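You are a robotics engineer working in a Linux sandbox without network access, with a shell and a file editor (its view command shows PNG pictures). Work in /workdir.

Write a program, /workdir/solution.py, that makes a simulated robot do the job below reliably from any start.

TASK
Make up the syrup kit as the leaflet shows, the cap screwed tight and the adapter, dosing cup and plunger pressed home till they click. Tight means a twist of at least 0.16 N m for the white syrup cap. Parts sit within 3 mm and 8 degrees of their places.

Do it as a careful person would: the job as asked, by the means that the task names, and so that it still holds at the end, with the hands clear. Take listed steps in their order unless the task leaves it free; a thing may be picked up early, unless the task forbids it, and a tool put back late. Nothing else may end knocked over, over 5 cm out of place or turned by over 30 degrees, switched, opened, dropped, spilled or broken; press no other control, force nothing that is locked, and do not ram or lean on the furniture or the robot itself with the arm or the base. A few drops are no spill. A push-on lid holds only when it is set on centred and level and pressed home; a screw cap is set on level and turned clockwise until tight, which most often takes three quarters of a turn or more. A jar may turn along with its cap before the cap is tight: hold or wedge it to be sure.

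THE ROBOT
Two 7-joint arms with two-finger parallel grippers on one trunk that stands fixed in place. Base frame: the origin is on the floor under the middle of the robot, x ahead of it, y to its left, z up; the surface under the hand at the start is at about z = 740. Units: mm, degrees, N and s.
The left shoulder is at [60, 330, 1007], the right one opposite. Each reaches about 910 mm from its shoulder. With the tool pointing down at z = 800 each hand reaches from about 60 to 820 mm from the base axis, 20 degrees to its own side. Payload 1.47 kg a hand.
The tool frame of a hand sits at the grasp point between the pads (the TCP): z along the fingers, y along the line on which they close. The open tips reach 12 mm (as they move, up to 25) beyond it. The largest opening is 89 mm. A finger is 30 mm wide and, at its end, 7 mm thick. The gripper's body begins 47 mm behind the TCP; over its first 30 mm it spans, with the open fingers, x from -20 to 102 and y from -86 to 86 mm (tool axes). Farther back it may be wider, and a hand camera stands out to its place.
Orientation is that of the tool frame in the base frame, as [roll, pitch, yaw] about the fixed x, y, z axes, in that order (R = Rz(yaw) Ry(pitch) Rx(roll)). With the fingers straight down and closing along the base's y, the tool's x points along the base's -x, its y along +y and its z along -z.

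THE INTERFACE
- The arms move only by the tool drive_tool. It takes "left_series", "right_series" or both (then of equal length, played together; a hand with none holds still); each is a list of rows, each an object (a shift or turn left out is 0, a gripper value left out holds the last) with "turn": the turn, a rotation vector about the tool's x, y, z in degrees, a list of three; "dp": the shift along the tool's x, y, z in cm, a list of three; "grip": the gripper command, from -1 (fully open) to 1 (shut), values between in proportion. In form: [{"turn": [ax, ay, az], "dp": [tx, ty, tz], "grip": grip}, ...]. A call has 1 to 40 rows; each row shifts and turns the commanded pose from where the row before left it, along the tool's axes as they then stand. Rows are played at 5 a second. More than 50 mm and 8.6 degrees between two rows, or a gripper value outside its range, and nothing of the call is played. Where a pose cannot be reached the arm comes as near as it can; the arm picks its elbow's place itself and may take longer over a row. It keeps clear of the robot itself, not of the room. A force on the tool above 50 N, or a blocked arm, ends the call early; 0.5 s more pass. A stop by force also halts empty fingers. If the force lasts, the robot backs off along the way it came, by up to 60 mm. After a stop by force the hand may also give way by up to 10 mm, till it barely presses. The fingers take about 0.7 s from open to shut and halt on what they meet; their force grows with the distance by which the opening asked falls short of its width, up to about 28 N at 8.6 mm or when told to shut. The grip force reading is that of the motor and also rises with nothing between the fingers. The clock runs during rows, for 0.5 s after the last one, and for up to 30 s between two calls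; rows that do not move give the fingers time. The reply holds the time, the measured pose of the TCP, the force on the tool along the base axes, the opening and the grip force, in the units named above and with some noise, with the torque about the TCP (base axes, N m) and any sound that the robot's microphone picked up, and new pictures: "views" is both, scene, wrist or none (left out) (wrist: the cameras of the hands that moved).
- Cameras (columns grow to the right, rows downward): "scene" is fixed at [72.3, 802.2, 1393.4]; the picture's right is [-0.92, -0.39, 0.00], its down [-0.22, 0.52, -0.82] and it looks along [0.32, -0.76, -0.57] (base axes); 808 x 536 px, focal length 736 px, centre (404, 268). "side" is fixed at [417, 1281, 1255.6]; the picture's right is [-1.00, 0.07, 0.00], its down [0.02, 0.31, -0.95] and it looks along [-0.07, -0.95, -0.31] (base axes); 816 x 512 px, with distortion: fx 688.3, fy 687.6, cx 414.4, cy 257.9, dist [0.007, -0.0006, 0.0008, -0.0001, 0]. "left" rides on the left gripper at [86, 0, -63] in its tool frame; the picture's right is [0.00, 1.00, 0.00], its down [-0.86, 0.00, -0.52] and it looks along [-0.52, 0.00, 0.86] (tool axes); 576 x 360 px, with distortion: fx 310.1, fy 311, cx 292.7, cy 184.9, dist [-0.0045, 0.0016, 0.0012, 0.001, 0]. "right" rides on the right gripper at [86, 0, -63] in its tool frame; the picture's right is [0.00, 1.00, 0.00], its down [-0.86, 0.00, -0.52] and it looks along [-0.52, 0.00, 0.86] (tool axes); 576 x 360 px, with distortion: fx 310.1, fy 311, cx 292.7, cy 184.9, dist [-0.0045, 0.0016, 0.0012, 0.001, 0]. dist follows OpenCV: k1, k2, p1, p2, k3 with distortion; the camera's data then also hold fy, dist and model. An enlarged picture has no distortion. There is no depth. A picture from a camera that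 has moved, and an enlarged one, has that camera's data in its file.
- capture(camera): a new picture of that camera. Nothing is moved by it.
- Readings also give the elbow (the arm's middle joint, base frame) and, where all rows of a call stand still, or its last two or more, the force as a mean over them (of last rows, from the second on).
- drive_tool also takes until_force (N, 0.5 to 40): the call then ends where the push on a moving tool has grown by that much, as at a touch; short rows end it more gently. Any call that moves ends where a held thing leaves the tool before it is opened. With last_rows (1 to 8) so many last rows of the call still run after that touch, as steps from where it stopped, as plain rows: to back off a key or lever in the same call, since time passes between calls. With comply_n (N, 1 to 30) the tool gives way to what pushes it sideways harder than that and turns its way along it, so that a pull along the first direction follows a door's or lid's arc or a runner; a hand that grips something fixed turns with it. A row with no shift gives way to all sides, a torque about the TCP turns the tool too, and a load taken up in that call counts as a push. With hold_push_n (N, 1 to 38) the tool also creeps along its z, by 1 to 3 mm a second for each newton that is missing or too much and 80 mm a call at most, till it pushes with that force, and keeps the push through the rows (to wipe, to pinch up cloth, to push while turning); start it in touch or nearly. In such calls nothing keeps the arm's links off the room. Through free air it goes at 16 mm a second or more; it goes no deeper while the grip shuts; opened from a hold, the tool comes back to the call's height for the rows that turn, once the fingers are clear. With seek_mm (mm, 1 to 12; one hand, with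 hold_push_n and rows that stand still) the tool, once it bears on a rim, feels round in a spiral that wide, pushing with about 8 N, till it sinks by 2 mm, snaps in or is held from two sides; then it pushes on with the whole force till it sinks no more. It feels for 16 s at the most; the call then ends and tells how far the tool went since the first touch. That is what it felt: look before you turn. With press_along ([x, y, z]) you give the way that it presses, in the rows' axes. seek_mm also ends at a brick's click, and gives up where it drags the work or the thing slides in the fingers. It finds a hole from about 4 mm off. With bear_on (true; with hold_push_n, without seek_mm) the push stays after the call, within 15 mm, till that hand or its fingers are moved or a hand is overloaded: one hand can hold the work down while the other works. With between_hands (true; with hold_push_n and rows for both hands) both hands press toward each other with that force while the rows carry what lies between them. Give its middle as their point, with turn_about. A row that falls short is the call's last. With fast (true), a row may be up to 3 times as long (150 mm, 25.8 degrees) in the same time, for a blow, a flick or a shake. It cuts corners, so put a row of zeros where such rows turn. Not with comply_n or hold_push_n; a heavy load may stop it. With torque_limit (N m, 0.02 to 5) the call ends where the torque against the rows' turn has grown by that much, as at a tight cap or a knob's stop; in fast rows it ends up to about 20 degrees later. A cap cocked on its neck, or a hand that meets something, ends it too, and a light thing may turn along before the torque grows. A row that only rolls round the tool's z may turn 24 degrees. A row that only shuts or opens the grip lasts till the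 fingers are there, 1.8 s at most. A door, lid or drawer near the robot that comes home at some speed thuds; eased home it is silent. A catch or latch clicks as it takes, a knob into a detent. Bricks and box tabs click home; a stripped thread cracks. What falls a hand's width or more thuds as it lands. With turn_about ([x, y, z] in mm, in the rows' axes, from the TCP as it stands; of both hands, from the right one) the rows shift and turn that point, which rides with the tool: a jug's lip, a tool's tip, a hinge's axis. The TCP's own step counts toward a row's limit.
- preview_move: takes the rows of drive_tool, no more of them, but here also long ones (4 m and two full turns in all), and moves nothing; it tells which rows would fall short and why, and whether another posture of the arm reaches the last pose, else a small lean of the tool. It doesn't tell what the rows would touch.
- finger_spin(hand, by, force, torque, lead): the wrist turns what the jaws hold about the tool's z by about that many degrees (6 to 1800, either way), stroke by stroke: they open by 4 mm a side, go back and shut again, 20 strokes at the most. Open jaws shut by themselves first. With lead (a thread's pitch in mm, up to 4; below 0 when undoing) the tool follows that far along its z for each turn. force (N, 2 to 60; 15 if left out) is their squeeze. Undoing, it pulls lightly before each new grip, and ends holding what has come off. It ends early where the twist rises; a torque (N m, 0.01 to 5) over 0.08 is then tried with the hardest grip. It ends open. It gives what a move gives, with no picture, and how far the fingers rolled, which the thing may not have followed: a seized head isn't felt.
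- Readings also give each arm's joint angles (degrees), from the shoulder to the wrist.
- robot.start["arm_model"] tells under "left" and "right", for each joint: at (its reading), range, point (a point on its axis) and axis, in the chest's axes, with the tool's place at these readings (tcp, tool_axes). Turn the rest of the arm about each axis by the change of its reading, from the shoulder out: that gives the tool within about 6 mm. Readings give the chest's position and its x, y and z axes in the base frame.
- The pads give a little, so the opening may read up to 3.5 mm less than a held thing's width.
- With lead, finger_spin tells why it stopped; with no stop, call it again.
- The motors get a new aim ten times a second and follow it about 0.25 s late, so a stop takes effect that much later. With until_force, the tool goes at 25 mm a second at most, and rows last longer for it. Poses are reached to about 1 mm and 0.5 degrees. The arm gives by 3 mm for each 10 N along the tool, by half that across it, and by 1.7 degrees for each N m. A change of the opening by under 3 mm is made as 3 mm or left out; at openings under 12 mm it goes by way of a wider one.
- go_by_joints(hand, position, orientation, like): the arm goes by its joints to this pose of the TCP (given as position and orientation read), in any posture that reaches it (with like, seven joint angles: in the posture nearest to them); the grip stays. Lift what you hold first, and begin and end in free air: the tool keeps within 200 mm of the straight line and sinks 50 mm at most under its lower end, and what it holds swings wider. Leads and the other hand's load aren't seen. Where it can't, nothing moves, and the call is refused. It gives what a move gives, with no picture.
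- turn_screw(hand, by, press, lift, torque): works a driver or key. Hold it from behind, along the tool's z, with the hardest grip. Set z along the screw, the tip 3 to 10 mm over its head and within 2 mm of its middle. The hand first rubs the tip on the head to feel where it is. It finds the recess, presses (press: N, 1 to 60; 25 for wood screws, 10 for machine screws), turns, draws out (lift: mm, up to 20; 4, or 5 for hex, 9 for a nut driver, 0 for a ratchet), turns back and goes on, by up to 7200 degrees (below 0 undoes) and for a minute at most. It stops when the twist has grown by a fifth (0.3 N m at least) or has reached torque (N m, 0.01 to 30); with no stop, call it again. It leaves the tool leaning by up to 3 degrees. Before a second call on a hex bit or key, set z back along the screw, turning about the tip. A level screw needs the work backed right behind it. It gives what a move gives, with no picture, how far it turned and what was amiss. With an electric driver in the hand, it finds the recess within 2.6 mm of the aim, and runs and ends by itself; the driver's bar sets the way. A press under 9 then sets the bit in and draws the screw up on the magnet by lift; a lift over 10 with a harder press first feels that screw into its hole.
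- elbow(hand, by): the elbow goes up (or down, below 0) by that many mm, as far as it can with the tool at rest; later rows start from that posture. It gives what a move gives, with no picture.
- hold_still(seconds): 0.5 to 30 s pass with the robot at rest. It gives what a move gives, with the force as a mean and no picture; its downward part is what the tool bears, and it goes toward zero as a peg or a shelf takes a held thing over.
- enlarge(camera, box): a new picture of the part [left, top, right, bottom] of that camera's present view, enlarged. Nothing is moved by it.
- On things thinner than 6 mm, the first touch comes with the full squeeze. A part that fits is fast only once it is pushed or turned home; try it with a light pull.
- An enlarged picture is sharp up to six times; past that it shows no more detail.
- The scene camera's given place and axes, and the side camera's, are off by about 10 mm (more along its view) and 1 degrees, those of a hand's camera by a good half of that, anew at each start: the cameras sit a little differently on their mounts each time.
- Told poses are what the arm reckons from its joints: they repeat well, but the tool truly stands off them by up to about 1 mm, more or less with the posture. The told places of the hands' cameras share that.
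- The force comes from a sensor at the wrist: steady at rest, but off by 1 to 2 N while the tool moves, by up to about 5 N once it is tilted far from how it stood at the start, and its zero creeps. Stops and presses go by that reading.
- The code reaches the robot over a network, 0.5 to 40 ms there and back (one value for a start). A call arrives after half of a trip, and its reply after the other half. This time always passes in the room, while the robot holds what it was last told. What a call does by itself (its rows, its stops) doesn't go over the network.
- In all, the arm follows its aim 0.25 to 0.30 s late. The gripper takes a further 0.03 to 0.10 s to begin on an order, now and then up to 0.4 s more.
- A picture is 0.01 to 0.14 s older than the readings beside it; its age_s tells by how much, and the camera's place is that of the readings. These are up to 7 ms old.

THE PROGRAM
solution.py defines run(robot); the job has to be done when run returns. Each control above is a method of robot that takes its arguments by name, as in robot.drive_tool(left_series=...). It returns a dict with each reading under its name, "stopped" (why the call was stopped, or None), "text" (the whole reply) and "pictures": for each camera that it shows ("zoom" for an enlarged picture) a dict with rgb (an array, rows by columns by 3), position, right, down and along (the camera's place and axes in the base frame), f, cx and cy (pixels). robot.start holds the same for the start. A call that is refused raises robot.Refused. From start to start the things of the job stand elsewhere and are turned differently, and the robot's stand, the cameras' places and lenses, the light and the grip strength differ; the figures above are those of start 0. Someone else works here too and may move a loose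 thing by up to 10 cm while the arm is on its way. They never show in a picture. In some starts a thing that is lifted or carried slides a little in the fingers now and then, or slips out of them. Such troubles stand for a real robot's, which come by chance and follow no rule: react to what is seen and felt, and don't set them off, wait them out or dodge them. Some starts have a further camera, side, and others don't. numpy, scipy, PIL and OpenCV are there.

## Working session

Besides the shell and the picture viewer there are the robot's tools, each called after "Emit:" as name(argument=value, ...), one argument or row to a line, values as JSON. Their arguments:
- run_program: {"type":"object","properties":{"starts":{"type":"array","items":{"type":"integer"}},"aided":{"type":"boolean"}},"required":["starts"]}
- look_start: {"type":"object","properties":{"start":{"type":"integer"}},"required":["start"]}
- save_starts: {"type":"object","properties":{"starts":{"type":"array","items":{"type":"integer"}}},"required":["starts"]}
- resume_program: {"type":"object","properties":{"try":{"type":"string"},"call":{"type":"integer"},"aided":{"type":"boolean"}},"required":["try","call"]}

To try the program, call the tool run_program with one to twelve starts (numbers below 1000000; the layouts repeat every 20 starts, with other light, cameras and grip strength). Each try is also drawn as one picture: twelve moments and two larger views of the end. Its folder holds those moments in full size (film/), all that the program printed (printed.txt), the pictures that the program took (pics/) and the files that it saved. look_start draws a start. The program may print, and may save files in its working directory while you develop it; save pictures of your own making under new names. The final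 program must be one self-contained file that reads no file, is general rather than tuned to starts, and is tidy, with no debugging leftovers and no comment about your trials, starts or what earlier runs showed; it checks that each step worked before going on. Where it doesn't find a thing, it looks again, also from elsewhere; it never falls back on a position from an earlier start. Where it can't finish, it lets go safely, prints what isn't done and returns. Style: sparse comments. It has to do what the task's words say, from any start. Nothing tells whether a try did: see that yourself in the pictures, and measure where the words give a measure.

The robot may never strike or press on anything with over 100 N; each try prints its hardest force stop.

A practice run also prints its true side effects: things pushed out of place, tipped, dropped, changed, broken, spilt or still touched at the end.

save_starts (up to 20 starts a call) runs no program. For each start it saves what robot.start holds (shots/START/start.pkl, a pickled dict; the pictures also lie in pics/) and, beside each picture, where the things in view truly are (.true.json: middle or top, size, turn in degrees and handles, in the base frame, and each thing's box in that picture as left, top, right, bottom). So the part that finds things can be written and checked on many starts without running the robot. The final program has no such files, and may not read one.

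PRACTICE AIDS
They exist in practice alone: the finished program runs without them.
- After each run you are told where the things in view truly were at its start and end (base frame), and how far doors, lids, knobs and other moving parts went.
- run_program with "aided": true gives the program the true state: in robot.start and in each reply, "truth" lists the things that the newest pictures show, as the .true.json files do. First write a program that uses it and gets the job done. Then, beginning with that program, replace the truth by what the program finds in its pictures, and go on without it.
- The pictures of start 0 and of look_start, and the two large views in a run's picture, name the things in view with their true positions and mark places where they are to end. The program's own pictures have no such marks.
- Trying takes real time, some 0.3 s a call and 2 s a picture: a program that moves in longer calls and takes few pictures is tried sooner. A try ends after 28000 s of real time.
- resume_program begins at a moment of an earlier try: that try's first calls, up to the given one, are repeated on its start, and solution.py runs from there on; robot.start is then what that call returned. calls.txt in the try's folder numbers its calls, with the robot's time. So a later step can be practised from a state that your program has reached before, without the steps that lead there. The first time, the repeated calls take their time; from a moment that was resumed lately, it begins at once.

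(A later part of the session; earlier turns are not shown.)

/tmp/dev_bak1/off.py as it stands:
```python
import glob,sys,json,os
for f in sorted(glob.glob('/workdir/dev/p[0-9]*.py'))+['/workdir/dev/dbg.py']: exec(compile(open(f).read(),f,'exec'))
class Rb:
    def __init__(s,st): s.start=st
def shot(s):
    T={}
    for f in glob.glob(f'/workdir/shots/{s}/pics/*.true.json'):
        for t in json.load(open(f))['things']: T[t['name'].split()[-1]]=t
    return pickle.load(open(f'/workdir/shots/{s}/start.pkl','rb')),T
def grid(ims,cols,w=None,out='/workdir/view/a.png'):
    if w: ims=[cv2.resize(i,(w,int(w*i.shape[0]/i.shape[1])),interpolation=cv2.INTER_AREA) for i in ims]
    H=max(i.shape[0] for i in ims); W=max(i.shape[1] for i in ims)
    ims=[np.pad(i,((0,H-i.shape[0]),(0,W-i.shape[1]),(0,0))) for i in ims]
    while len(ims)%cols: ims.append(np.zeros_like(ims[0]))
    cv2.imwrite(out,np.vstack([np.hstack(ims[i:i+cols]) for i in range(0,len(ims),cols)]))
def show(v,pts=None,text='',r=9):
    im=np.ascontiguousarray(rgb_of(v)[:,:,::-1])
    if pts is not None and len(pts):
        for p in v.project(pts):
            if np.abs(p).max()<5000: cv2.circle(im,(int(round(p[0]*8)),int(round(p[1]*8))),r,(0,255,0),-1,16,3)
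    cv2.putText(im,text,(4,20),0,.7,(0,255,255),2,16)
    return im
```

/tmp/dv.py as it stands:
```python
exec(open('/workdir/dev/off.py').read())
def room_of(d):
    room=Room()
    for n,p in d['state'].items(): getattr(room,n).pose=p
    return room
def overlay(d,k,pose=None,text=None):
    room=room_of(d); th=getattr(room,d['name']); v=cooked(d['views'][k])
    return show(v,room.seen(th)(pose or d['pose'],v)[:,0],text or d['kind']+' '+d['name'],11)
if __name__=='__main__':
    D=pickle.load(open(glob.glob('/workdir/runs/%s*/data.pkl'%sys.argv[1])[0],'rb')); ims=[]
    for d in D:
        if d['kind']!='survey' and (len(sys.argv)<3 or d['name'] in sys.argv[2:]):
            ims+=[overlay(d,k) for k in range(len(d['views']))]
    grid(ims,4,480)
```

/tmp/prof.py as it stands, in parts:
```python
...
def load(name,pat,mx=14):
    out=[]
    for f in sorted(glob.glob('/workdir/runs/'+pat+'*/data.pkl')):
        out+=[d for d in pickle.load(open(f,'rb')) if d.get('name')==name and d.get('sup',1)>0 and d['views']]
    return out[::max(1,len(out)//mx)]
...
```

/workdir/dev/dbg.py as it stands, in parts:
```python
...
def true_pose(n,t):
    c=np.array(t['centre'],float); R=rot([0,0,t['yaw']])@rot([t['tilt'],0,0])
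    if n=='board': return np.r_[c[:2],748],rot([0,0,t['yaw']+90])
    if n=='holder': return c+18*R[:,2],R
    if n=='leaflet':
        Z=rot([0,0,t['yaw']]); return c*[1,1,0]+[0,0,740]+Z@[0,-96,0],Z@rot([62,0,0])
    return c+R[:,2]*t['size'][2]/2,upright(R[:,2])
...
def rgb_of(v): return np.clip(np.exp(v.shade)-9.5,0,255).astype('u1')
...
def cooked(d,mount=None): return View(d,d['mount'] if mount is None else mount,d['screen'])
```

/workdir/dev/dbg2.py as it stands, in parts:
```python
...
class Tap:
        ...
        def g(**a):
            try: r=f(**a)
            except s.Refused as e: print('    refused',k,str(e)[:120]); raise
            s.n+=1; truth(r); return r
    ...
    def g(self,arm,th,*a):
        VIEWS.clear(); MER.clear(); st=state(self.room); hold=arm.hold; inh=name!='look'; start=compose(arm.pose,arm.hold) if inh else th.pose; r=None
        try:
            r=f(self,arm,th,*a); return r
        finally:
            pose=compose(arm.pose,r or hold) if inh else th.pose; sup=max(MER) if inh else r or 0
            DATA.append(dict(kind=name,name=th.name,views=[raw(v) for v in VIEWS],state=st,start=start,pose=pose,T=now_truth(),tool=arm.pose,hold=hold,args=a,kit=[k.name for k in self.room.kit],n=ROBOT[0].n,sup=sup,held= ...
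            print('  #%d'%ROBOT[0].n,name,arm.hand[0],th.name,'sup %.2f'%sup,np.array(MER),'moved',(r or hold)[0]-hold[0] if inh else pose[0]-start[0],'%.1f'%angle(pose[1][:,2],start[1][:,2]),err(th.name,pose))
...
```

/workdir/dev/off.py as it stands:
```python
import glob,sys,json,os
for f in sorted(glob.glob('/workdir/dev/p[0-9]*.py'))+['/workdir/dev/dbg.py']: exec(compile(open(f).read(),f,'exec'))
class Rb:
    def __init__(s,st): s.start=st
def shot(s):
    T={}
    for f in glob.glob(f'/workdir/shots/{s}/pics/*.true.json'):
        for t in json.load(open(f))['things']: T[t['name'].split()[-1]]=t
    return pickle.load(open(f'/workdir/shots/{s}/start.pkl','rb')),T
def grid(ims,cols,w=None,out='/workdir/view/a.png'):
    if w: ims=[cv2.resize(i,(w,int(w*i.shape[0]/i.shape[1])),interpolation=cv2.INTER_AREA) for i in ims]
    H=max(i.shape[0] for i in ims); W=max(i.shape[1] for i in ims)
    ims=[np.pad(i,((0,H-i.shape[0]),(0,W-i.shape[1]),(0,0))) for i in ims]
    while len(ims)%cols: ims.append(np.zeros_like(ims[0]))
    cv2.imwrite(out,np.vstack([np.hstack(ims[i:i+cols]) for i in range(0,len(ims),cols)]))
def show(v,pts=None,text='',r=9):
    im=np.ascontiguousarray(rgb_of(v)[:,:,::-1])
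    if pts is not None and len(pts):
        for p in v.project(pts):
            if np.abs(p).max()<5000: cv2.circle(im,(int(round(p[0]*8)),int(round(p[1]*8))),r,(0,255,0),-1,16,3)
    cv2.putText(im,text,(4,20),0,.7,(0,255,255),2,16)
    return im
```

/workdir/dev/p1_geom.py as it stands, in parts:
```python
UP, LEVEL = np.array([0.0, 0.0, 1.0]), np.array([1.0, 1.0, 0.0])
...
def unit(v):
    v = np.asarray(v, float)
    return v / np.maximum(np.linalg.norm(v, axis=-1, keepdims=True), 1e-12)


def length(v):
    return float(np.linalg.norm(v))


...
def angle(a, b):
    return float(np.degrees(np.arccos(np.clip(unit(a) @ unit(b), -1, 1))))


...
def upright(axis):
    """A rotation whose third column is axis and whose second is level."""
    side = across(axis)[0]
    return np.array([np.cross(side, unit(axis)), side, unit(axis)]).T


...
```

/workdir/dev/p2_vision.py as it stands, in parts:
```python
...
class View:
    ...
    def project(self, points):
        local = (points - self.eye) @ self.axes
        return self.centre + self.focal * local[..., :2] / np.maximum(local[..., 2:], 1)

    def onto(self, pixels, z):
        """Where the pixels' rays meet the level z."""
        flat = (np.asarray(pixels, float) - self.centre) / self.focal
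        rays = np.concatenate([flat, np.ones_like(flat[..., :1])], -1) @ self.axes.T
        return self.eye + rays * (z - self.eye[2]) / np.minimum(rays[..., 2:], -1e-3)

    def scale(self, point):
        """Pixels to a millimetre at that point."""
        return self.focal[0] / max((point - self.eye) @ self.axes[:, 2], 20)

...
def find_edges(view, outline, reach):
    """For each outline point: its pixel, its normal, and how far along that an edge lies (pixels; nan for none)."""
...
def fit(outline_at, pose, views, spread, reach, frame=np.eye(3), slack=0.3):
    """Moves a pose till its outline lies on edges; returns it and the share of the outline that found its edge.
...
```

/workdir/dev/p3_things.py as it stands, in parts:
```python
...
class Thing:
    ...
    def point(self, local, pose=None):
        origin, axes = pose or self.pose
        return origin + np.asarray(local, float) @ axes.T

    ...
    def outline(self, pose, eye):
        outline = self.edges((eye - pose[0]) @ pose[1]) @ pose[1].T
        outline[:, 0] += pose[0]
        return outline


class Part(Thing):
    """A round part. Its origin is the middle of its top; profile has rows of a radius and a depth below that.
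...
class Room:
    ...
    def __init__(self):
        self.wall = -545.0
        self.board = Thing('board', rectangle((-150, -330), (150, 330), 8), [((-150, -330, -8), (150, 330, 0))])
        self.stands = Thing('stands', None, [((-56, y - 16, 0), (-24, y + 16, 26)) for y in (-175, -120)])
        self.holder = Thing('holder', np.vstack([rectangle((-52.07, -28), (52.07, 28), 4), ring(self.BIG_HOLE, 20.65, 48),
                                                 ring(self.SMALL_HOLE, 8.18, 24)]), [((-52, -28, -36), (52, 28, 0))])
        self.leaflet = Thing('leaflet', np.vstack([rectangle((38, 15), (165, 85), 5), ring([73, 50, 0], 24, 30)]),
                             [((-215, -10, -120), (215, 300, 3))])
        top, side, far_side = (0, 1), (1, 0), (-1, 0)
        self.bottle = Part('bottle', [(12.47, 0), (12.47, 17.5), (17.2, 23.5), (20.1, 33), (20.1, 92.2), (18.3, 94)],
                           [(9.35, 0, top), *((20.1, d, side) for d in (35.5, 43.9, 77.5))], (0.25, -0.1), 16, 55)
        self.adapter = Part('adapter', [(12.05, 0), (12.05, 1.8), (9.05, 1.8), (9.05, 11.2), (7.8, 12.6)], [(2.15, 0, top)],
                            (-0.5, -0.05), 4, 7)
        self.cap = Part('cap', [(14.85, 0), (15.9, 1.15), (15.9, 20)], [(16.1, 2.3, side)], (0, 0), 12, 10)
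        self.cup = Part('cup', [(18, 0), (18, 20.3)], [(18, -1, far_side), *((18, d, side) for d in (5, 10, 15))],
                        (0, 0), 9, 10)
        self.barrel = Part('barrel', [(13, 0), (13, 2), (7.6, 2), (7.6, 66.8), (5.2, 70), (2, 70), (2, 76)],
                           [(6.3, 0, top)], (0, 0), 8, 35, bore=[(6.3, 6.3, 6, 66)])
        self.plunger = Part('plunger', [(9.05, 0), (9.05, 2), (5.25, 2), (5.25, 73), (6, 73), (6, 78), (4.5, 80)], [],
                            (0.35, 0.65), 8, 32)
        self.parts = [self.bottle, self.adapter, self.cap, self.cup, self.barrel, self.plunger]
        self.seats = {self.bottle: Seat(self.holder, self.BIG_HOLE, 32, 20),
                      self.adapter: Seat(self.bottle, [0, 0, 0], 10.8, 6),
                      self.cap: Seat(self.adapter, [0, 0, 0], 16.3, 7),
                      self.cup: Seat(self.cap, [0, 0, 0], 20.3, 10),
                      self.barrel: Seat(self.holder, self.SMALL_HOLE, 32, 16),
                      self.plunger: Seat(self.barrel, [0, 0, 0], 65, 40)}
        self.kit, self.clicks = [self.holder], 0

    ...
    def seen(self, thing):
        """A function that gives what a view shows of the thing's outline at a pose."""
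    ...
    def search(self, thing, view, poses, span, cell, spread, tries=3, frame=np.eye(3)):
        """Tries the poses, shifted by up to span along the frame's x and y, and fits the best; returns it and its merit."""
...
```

View /workdir/view/a.png

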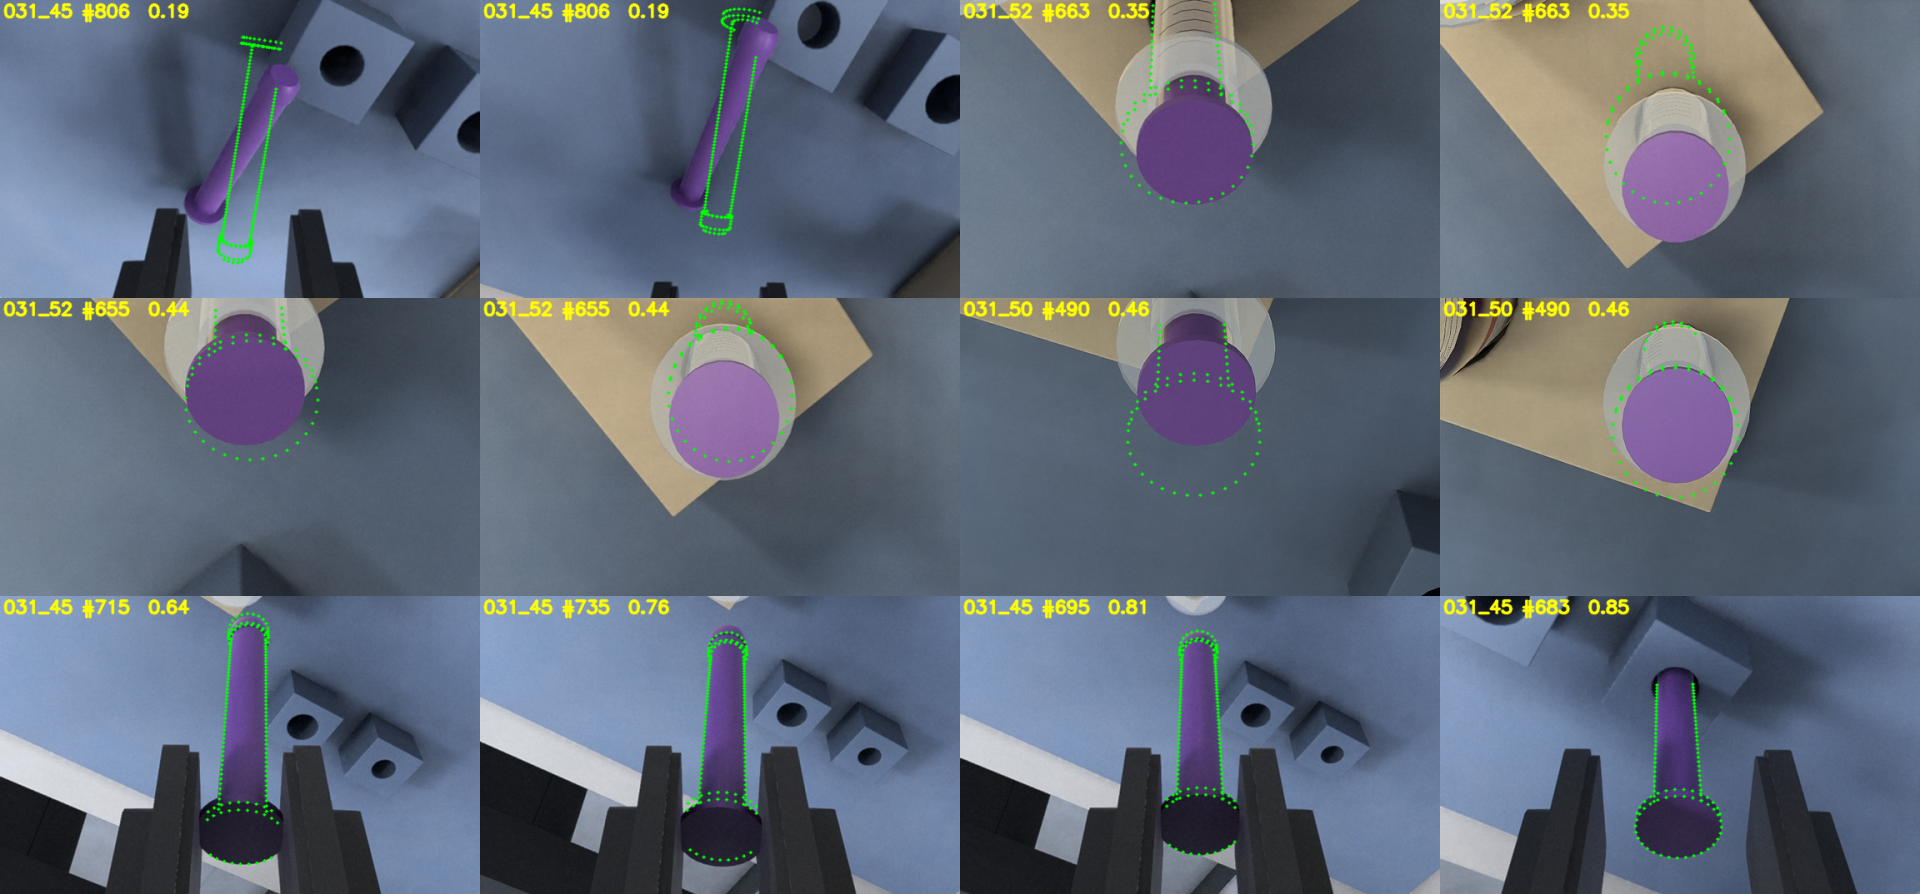

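```bash
cd /workdir; cat /tmp/prof.py; cat > /tmp/a.py <<'E'
exec(open('/tmp/dv.py').read().split("if __name__")[0])
D=pickle.load(open('/workdir/runs/031_start45/data.pkl','rb'))
ims=[]
for d in D:
    if d.get('n') in (806,): ims+=[show(cooked(v)) for v in d['views']]; print(d['T']['plunger'])
    if d.get('n') in (695,715): ims+=[show(cooked(v)) for v in d['views']]
print([i.shape for i in ims])
grid(ims,2)
E
python3 /tmp/a.py
```

```text
exec(open('/tmp/dv.py').read().split("if __name__")[0])
def load(name,pat,mx=14):
    out=[]
    for f in sorted(glob.glob('/workdir/runs/'+pat+'*/data.pkl')):
        out+=[d for d in pickle.load(open(f,'rb')) if d.get('name')==name and d.get('sup',1)>0 and d['views']]
    return out[::max(1,len(out)//mx)]
def score(make,D):
    tot=[]
    for d in D:
        room=room_of(d); th=make(); getattr(room,th.name).pose=None
        V=d.setdefault('V',[cooked(v) for v in d['views']]); p=d['pose']
        best=max((fit(room.seen(th),(p[0]+dz*UP,p[1]),V,[2,2,2,1,1,0],1.) for dz in(-.6,.6)),key=lambda r:r[1])
        tot.append(best[1])
    return np.array(tot)
if __name__=='__main__':
  D=load('bottle','029'); S=(1,0)
  for rb,rl,o,ch in [(20.1,20.1,0,0),(19.9,20.2,0,0),(19.9,20.2,-.6,0),(19.9,20.2,.6,0),(20.0,20.2,0,0),(20.1,20.2,-.3,0),(19.9,20.2,0,1)]:
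    s=score(lambda:Part('bottle',[(12.47,0),(12.47,17.5),(15.3,21),(18,25.5),(19.5,30),(rb,34),(rb,92.2),(18,94)] if not ch else [(12.47,0),(12.47,17.5),(17.2,23.5),(rb,32),(rb,92.2),(18,94)],[(9.35,0,(0,1)),*((rl,d+o,S) for d in(35.6,44,77.6))],(0,0),12,10),D); print(rb,rl,o,ch,s,s.mean().round(3))
  s=score(lambda:Room().bottle,D); print(s,s.mean())
{'name': 'purple plunger', 'centre': [484.0, -168.0, 769.0], 'size': [18.0, 18.0, 80.0], 'yaw': -66.0, 'tilt': 109, 'foot_top_z': [744.0, 794.0]}
[(358, 576, 3), (358, 576, 3), (358, 576, 3), (358, 576, 3)]
```

View /workdir/view/a.png

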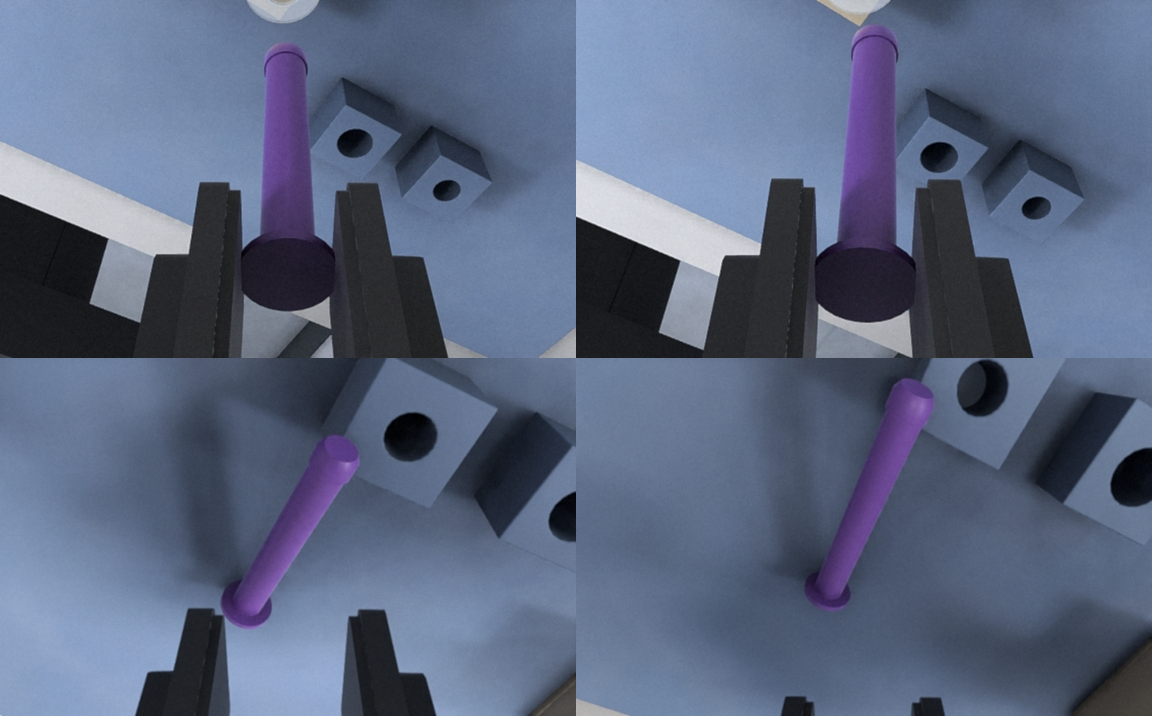

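```bash
cd /workdir; export OMP_NUM_THREADS=1; cat > /tmp/a.py <<'E'
exec(open('/tmp/dv.py').read().split("if __name__")[0])
D=pickle.load(open('/workdir/runs/031_start45/data.pkl','rb'))
d=[d for d in D if d.get('n')==806 and d['kind']=='look'][0]
V=[cooked(v) for v in d['views']]
room=room_of(d); room.plunger.pose=None
# triangulate ends by hand
def tri(px):
    A=[];b=[]
    for v,p in zip(V,px):
        r=unit(v.onto(p,700)-v.eye); M=np.eye(3)-np.outer(r,r); A.append(M); b.append(M@v.eye)
    return np.linalg.lstsq(np.vstack(A),np.concatenate(b),rcond=None)[0]
tip=tri([(337,448-358),(913-576,390-358)]); top=tri([(246,606-358),(828-576,591-358)])
print(tip,top,length(tip-top))
ax=unit(top-tip); pose=(tip+80*ax,upright(ax))
def mk(rs=5.25,d0=71,rp=6.1,d1=77,rt=4.3,H=80,rd=9.05,t=2): return Part('plunger',[(rd,0),(rd,t),(rs,t),(rs,d0),(rp,d0),(rp,d1),(rt,H)],[],(.35,.65),8,32)
th=mk()
pose,s=fit(room.seen(th),pose,V,[3,3,3,4,4,4],2); print(s)
ims=[]
def crop(v,pts,c,r=45,k=6):
    p=v.project(c); x,y=int(p[0])-r,int(p[1])-r; im=np.pad(rgb_of(v)[:,:,::-1],((r,r),(r,r),(0,0)))[y+r:y+3*r,x+r:x+3*r]
    im=np.ascontiguousarray(cv2.resize(im,None,fx=k,fy=k,interpolation=cv2.INTER_CUBIC))
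    for q in v.project(pts): cv2.circle(im,(int((q[0]-x+.5)*k),int((q[1]-y+.5)*k)),1,(0,255,0),-1)
    return im
for v in V: ims.append(crop(v,th.outline(pose,v.eye)[:,0],th.point([0,0,-75],pose),40))
for n in 695,715:
    e=[d for d in D if d.get('n')==n and d['kind']!='survey'][0]; v=cooked(e['views'][0]); t=true_pose('plunger',e['T']['plunger'])
    r=room_of(e); p,s=r.search(th,v,[t],2,.4,[1,1,.3,1,1,0]); print(s,p[0]-t[0],angle(p[1][:,2],t[1][:,2]))
    ims.append(crop(v,th.outline(p,v.eye)[:,0],th.point([0,0,-75],p),40)); ims.append(crop(v,th.outline(p,v.eye)[:,0],th.point([0,0,0],p),60,4))
grid(ims,3)
E
python3 /tmp/a.py
```

```text
[ 446.55 -171.2   782.21] [ 519.33 -166.85  759.98] 76.22735008534015
0.6730158730158731
0.56 [ 0.9   0.18 -0.13] 0.5887611497602636
0.6209150326797386 [ 0.01 -0.02 -0.12] 0.327146205066328
```

View /workdir/view/a.png

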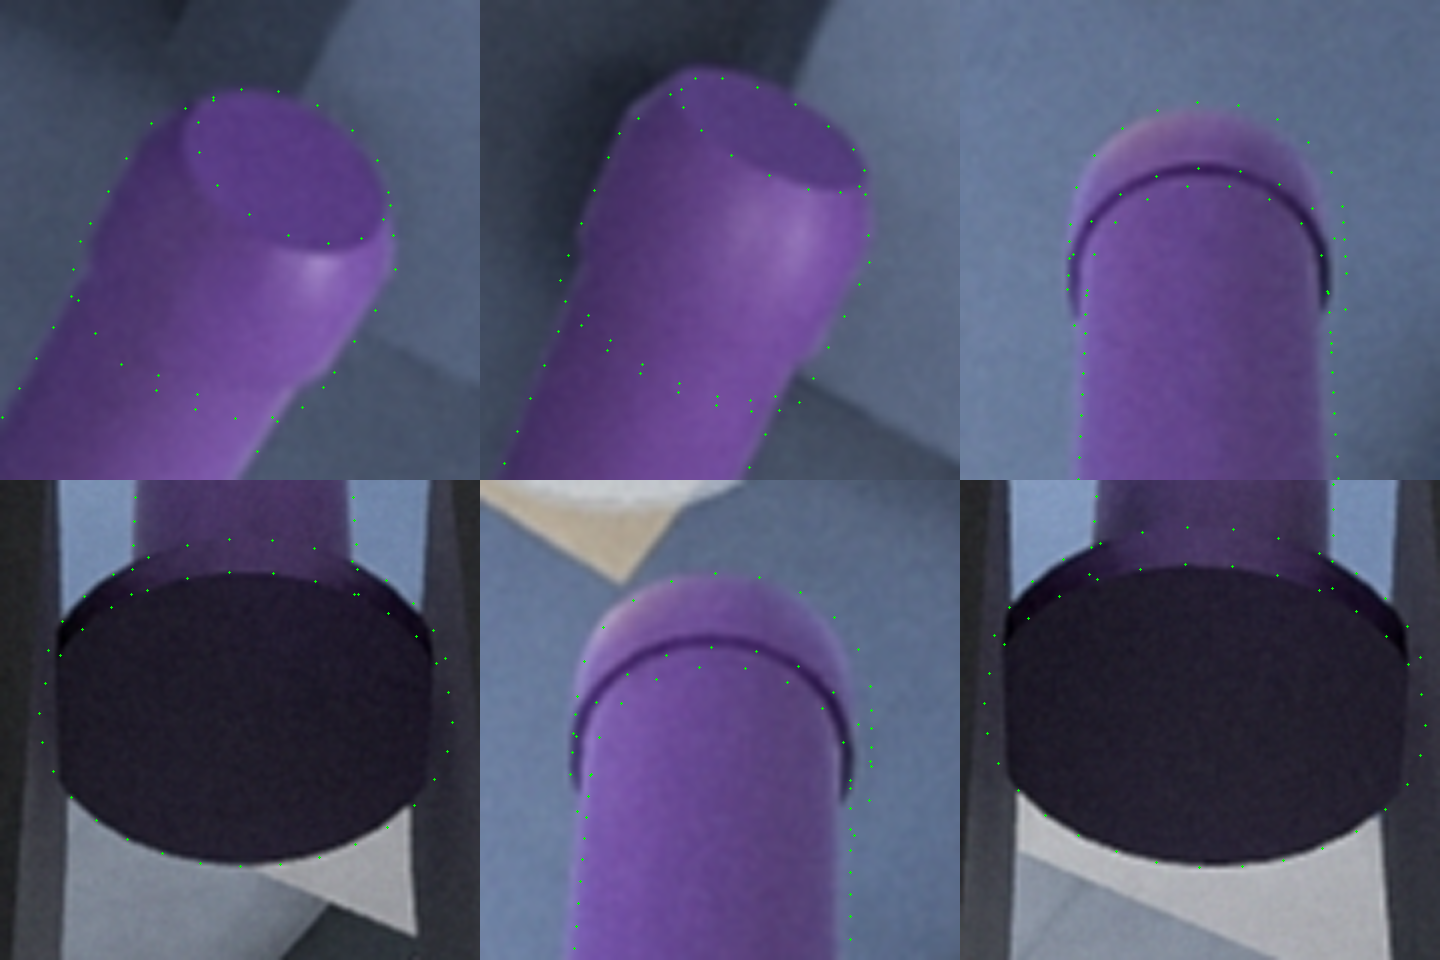

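```bash
cd /workdir; export OMP_NUM_THREADS=1; cat > /tmp/tune.py <<'E'
exec(open('/tmp/dv.py').read().split("if __name__")[0])
from multiprocessing import Pool
cv2.setNumThreads(1)
def cost(a):
    i,par=a; d=DD[i]; room=room_of(d); th=MAKE(**par); getattr(room,th.name).pose=None
    V=d.setdefault('V',[cooked(v) for v in d['views']]); p=d['p0']
    p,s=fit(room.seen(th),p,V,d['spread'],1.)
    r=[]
    for v in V:
        # let each view slide a little
        q,_=fit(room.seen(th),p,[v],[.2,.2,.01,.01,.01,.01],.6,v.axes) if len(V)>1 else (p,0)
        o=room.seen(th)(q,v)
        if len(o)<12: continue
        sc=v.scale(o[:,0].mean(0)); off=find_edges(v,o,max(.6*sc,2))[2]/sc
        r.append(np.nan_to_num(np.exp(-(off/.2)**2)).mean())
    return np.mean(r),p
def tune(par,steps,rounds=2):
    with Pool(2) as P:
        def f(par): return np.mean([c[0] for c in P.map(cost,[(i,par) for i in range(len(DD))])])
        best=f(par); print(best,par)
        for k in range(rounds):
            for n,st in steps.items():
                for sg in 1,-1:
                    moved=False
                    while True:
                        q=dict(par); q[n]=round(q[n]+sg*st/(1+k),3); s=f(q)
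                        if s>best+1e-4: best,par,moved=s,q,True
                        else: break
                    if moved: break
            print(round(best,3),par,flush=True)
        return par,P.map(cost,[(i,par) for i in range(len(DD))])
E
cat > /tmp/a.py <<'E'
exec(open('/tmp/tune.py').read())
DD=[]
for s,ns in (45,(676,683,695,715,806)),(50,(457,464,476,558)),(52,(622,629,641,742)):
    for d in pickle.load(open('/workdir/runs/031_start%d/data.pkl'%s,'rb')):
        if d.get('n') in ns and d['kind']!='survey':
            t=true_pose('plunger',d['T']['plunger']); d['t']=t; d['p0']=t; d['spread']=[1,1,.4,1,1,0]
            if d['n']==806:
                tip=np.array([446.55,-171.2,782.21]); ax=unit(np.array([519.33,-166.85,759.98])-tip); d['p0']=(tip+80*ax,upright(ax)); d['spread']=[3,3,3,4,4,4]
            room=room_of(d); V=[cooked(v) for v in d['views']]
            d['p0']=fit(room.seen(room.plunger),d['p0'],V,d['spread'],2)[0]
            DD.append(d)
def MAKE(rs,d0,rp,d1,rt,H,rd,t): return Part('plunger',[(rd,0),(rd,t),(rs,t),(rs,d0),(rp,d0),(rp,d1),(rt,H)],[],(.35,.65),8,32)
par,R=tune(dict(rs=5.0,d0=72,rp=5.6,d1=78,rt=4.5,H=80,rd=9.0,t=2),dict(rs=.06,rp=.1,d0=.6,d1=.6,rt=.15,rd=.06,t=.2,H=.4))
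for d,(s,p) in zip(DD,R): print(d['n'],round(s,2),p[0]-d['t'][0])
E
python3 /tmp/a.py
```

```text
0.7193966479555688 {'rs': 5.0, 'd0': 72, 'rp': 5.6, 'd1': 78, 'rt': 4.5, 'H': 80, 'rd': 9.0, 't': 2}
0.773 {'rs': 5.18, 'd0': 72.6, 'rp': 5.6, 'd1': 77.4, 'rt': 4.5, 'H': 80, 'rd': 9.0, 't': 2}
0.774 {'rs': 5.15, 'd0': 72.6, 'rp': 5.6, 'd1': 77.4, 'rt': 4.425, 'H': 80, 'rd': 9.0, 't': 2.1}
676 0.82 [0.5  0.04 0.05]
683 0.77 [ 0.5   0.28 -0.44]
695 0.67 [ 0.46  0.09 -0.59]
715 0.69 [-0.27 -0.07 -0.42]
806 0.63 [71.49 16.75  1.55]
457 0.83 [0.51 0.47 0.46]
464 0.81 [ 0.08 -0.23  0.05]
476 0.76 [ 0.24 -0.69  0.18]
558 0.88 [0.64 0.75 0.86]
622 0.81 [-0.29  0.17  0.28]
629 0.84 [-0.86  0.02 -0.12]
641 0.7 [-0.08 -0.35 -0.1 ]
742 0.85 [-0.2  -0.49  0.02]
```

```bash
cd /workdir; export OMP_NUM_THREADS=1; sed -i "s/\[(9.05, 0), (9.05, 2), (5.25, 2), (5.25, 73), (6, 73), (6, 78), (4.5, 80)\]/[(9, 0), (9, 2), (5.17, 2), (5.17, 72.6), (5.6, 72.6), (5.6, 77.5), (4.45, 80)]/" dev/p3_things.py; python3 /tmp/rp.py 03 plunger | grep -v look; cat > /tmp/b.py <<'E'
exec(open('/tmp/dv.py').read().split("if __name__")[0])
for f in sorted(glob.glob('/workdir/runs/0[23]*/data.pkl')):
    if f.split('/')[-2]<'029': continue
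    for d in pickle.load(open(f,'rb')):
        if d['kind']=='look_in_hand' and d.get('held',True):
            th=getattr(Room(),d['name']); t=true_pose(th.name,d['T'][th.name]); mid=lambda p:p[0]-p[1][:,2]*th.height/2
            e=(mid(t)-mid(d['start']))@d['tool'][1]; g=(mid(d['pose'])-mid(d['start']))@d['tool'][1]
            if length(e)>1.6 or length(g)>1.6: print(f.split('/')[-2],d.get('n'),th.name,'true slide',e.round(1),'seen',g.round(1),'swing seen %.1f'%angle(d['pose'][1][:,2],d['start'][1][:,2]),'tilt true',d['T'][th.name]['tilt'],'expected %.0f'%angle(d['start'][1][:,2],UP),'grav',(-UP@d['tool'][1]).round(1))
E
python3 /tmp/b.py
```

```text
031_45 #683 pre  plun 0.86>0.85 err [ 0.2  0.2 -0.5] 0.3 end moved [-0.1 -0.4  0. ] 0.3
031_45 #695 held plun 0.86>0.73 err [ 1.  -0.1 -0.4] 0.6 end moved [0.3 0.6 0.8] 0.6
031_45 #715 held plun 0.89>0.75 err [-1.9 -0.6 -3.4] 1.5 end moved [ 7.   2.3 -1.1] 5.6
031_45 #735 held plun 0.95>0.87 err [-0.8 -0.6 -1.1] 1.3 end moved [ 4.2 -0.6 -3.8] 1.9
031_50 #464 pre  plun 0.89>0.87 err [-0.1 -0.1  0.3] 0.7 end moved [-1.   0.5 -0. ] 0.7
031_50 #476 held plun 0.83>0.86 err [-0.3 -0.1  0.4] 1.3 end moved [-0.1 -1.3 -0.8] 0.9
031_52 #629 pre  plun 0.88>0.87 err [-1.   0.   0.1] 0.5 end moved [-0.9 -0.3 -0. ] 0.5
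031_52 #641 held plun 0.89>0.87 err [ 0.  -0.4  0.1] 0.3 end moved [-0.5  0.  -0.2] 0.2
mean 0.7589449634067278 17
029_start45 153 bottle true slide [ 0.1 -0.3  5.3] seen [ 1.  -0.3  0.5] swing seen 0.2 tilt true 0 expected 0 grav [-0.  0.  1.]
029_start45 389 cup true slide [ 0.  -0.6 -3. ] seen [-1.8 -0.5  0.2] swing seen 0.9 tilt true 1 expected 0 grav [0. 0. 1.]
030_start43 577 bottle true slide [ 1.5 -1.4 -0.2] seen [-0.6  0.3  1.2] swing seen 4.8 tilt true 90 expected 90 grav [ 0.7 -0.   0.7]
030_start43 782 bottle true slide [ 1.1 -1.1  0.7] seen [-0.6  0.4  1.3] swing seen 4.0 tilt true 90 expected 90 grav [0.7 0.  0.7]
030_start43 869 bottle true slide [ 1.3 -1.2  0.8] seen [-3.2 -0.2  1.5] swing seen 4.4 tilt true 90 expected 90 grav [ 0.7 -0.   0.7]
030_start43 972 bottle true slide [ 1.3 -1.   0.7] seen [-0.3  0.4  1.3] swing seen 3.4 tilt true 90 expected 90 grav [0.7 0.  0.7]
030_start43 1079 bottle true slide [ 1.2 -1.9  0.5] seen [-0.4  0.1 -0.4] swing seen 0.1 tilt true 90 expected 90 grav [ 0.7 -0.   0.7]
031_start43 158 bottle true slide [-0.3 -0.   1.6] seen [-0.1  0.2  0.2] swing seen 0.3 tilt true 0 expected 0 grav [0. 0. 1.]
031_start43 483 cup true slide [ 0.4  1.1 -1.9] seen [-1.7  0.6 -0.1] swing seen 1.1 tilt true 1 expected 0 grav [-0.  0.  1.]
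031_start45 319 adapter true slide [ 0.1 -0.6 -0.6] seen [-1.4 -0.9  0. ] swing seen 0.2 tilt true 1 expected 0 grav [-0. -0.  1.]
031_start45 507 cup true slide [ 0.  -0.3 -2.3] seen [-1.6 -0.5 -0.3] swing seen 0.8 tilt true 1 expected 0 grav [ 0. -0.  1.]
031_start45 559 barrel true slide [-0.6 -0.9  2.2] seen [ 0.2 -0.8  0.8] swing seen 0.3 tilt true 85 expected 85 grav [-0.  0.  1.]
031_start45 695 plunger true slide [-0.6 -0.4  0.4] seen [-4.1  0.2  3.4] swing seen 2.2 tilt true 0 expected 0 grav [0. 0. 1.]
031_start45 715 plunger true slide [ 5.4  1.3 -4.3] seen [ 1.5  0.9 -1.3] swing seen 3.4 tilt true 5 expected 0 grav [-0.  0.  1.]
031_start45 735 plunger true slide [ 3.9 -0.6 -4.9] seen [-0.6 -0.4 -1.5] swing seen 0.3 tilt true 2 expected 0 grav [0. 0. 1.]
031_start47 227 adapter true slide [ 0.4 -1.1 -0.1] seen [-1.2 -1.1  0.3] swing seen 3.5 tilt true 4 expected 0 grav [-0.  0.  1.]
031_start47 398 cup true slide [ 0.1  0.2 -2.9] seen [-1.5 -0.5 -0.7] swing seen 0.7 tilt true 2 expected 0 grav [0. 0. 1.]
031_start50 152 bottle true slide [-0.7 -0.3  1.8] seen [-0.3 -0.   0.7] swing seen 0.1 tilt true 0 expected 0 grav [0. 0. 1.]
031_start50 360 cup true slide [-0.1  0.1 -2.7] seen [-1.6  0.7 -0.1] swing seen 0.7 tilt true 1 expected 0 grav [ 0. -0.  1.]
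031_start52 381 cup true slide [-0.6  0.1 -2.6] seen [-2.1  0.7  0.2] swing seen 0.8 tilt true 1 expected 0 grav [ 0. -0.  1.]
031_start52 408 cup true slide [-0.1 -0.4 -4.1] seen [-0.5 -0.  -1.7] swing seen 15.8 tilt true 15 expected 0 grav [-0.  0.  1.]
031_start52 553 barrel true slide [ 0.4 -0.1  2.6] seen [0.9 0.3 1.1] swing seen 1.0 tilt true 85 expected 87 grav [-0.  0.  1.]
031_start52 598 barrel true slide [-1.2 -0.9  1.4] seen [ 0.2 -0.5  0.7] swing seen 1.2 tilt true 1 expected 0 grav [0.9 0.  0.4]
031_start55 178 bottle true slide [-0.5  0.7  1.6] seen [-0.1 -0.1  0.6] swing seen 1.0 tilt true 1 expected 0 grav [ 0. -0.  1.]
031_start55 440 cup true slide [ 0.5  0.4 -2.8] seen [-1.  -0.4 -0.2] swing seen 0.6 tilt true 1 expected 0 grav [-0.  0.  1.]
```

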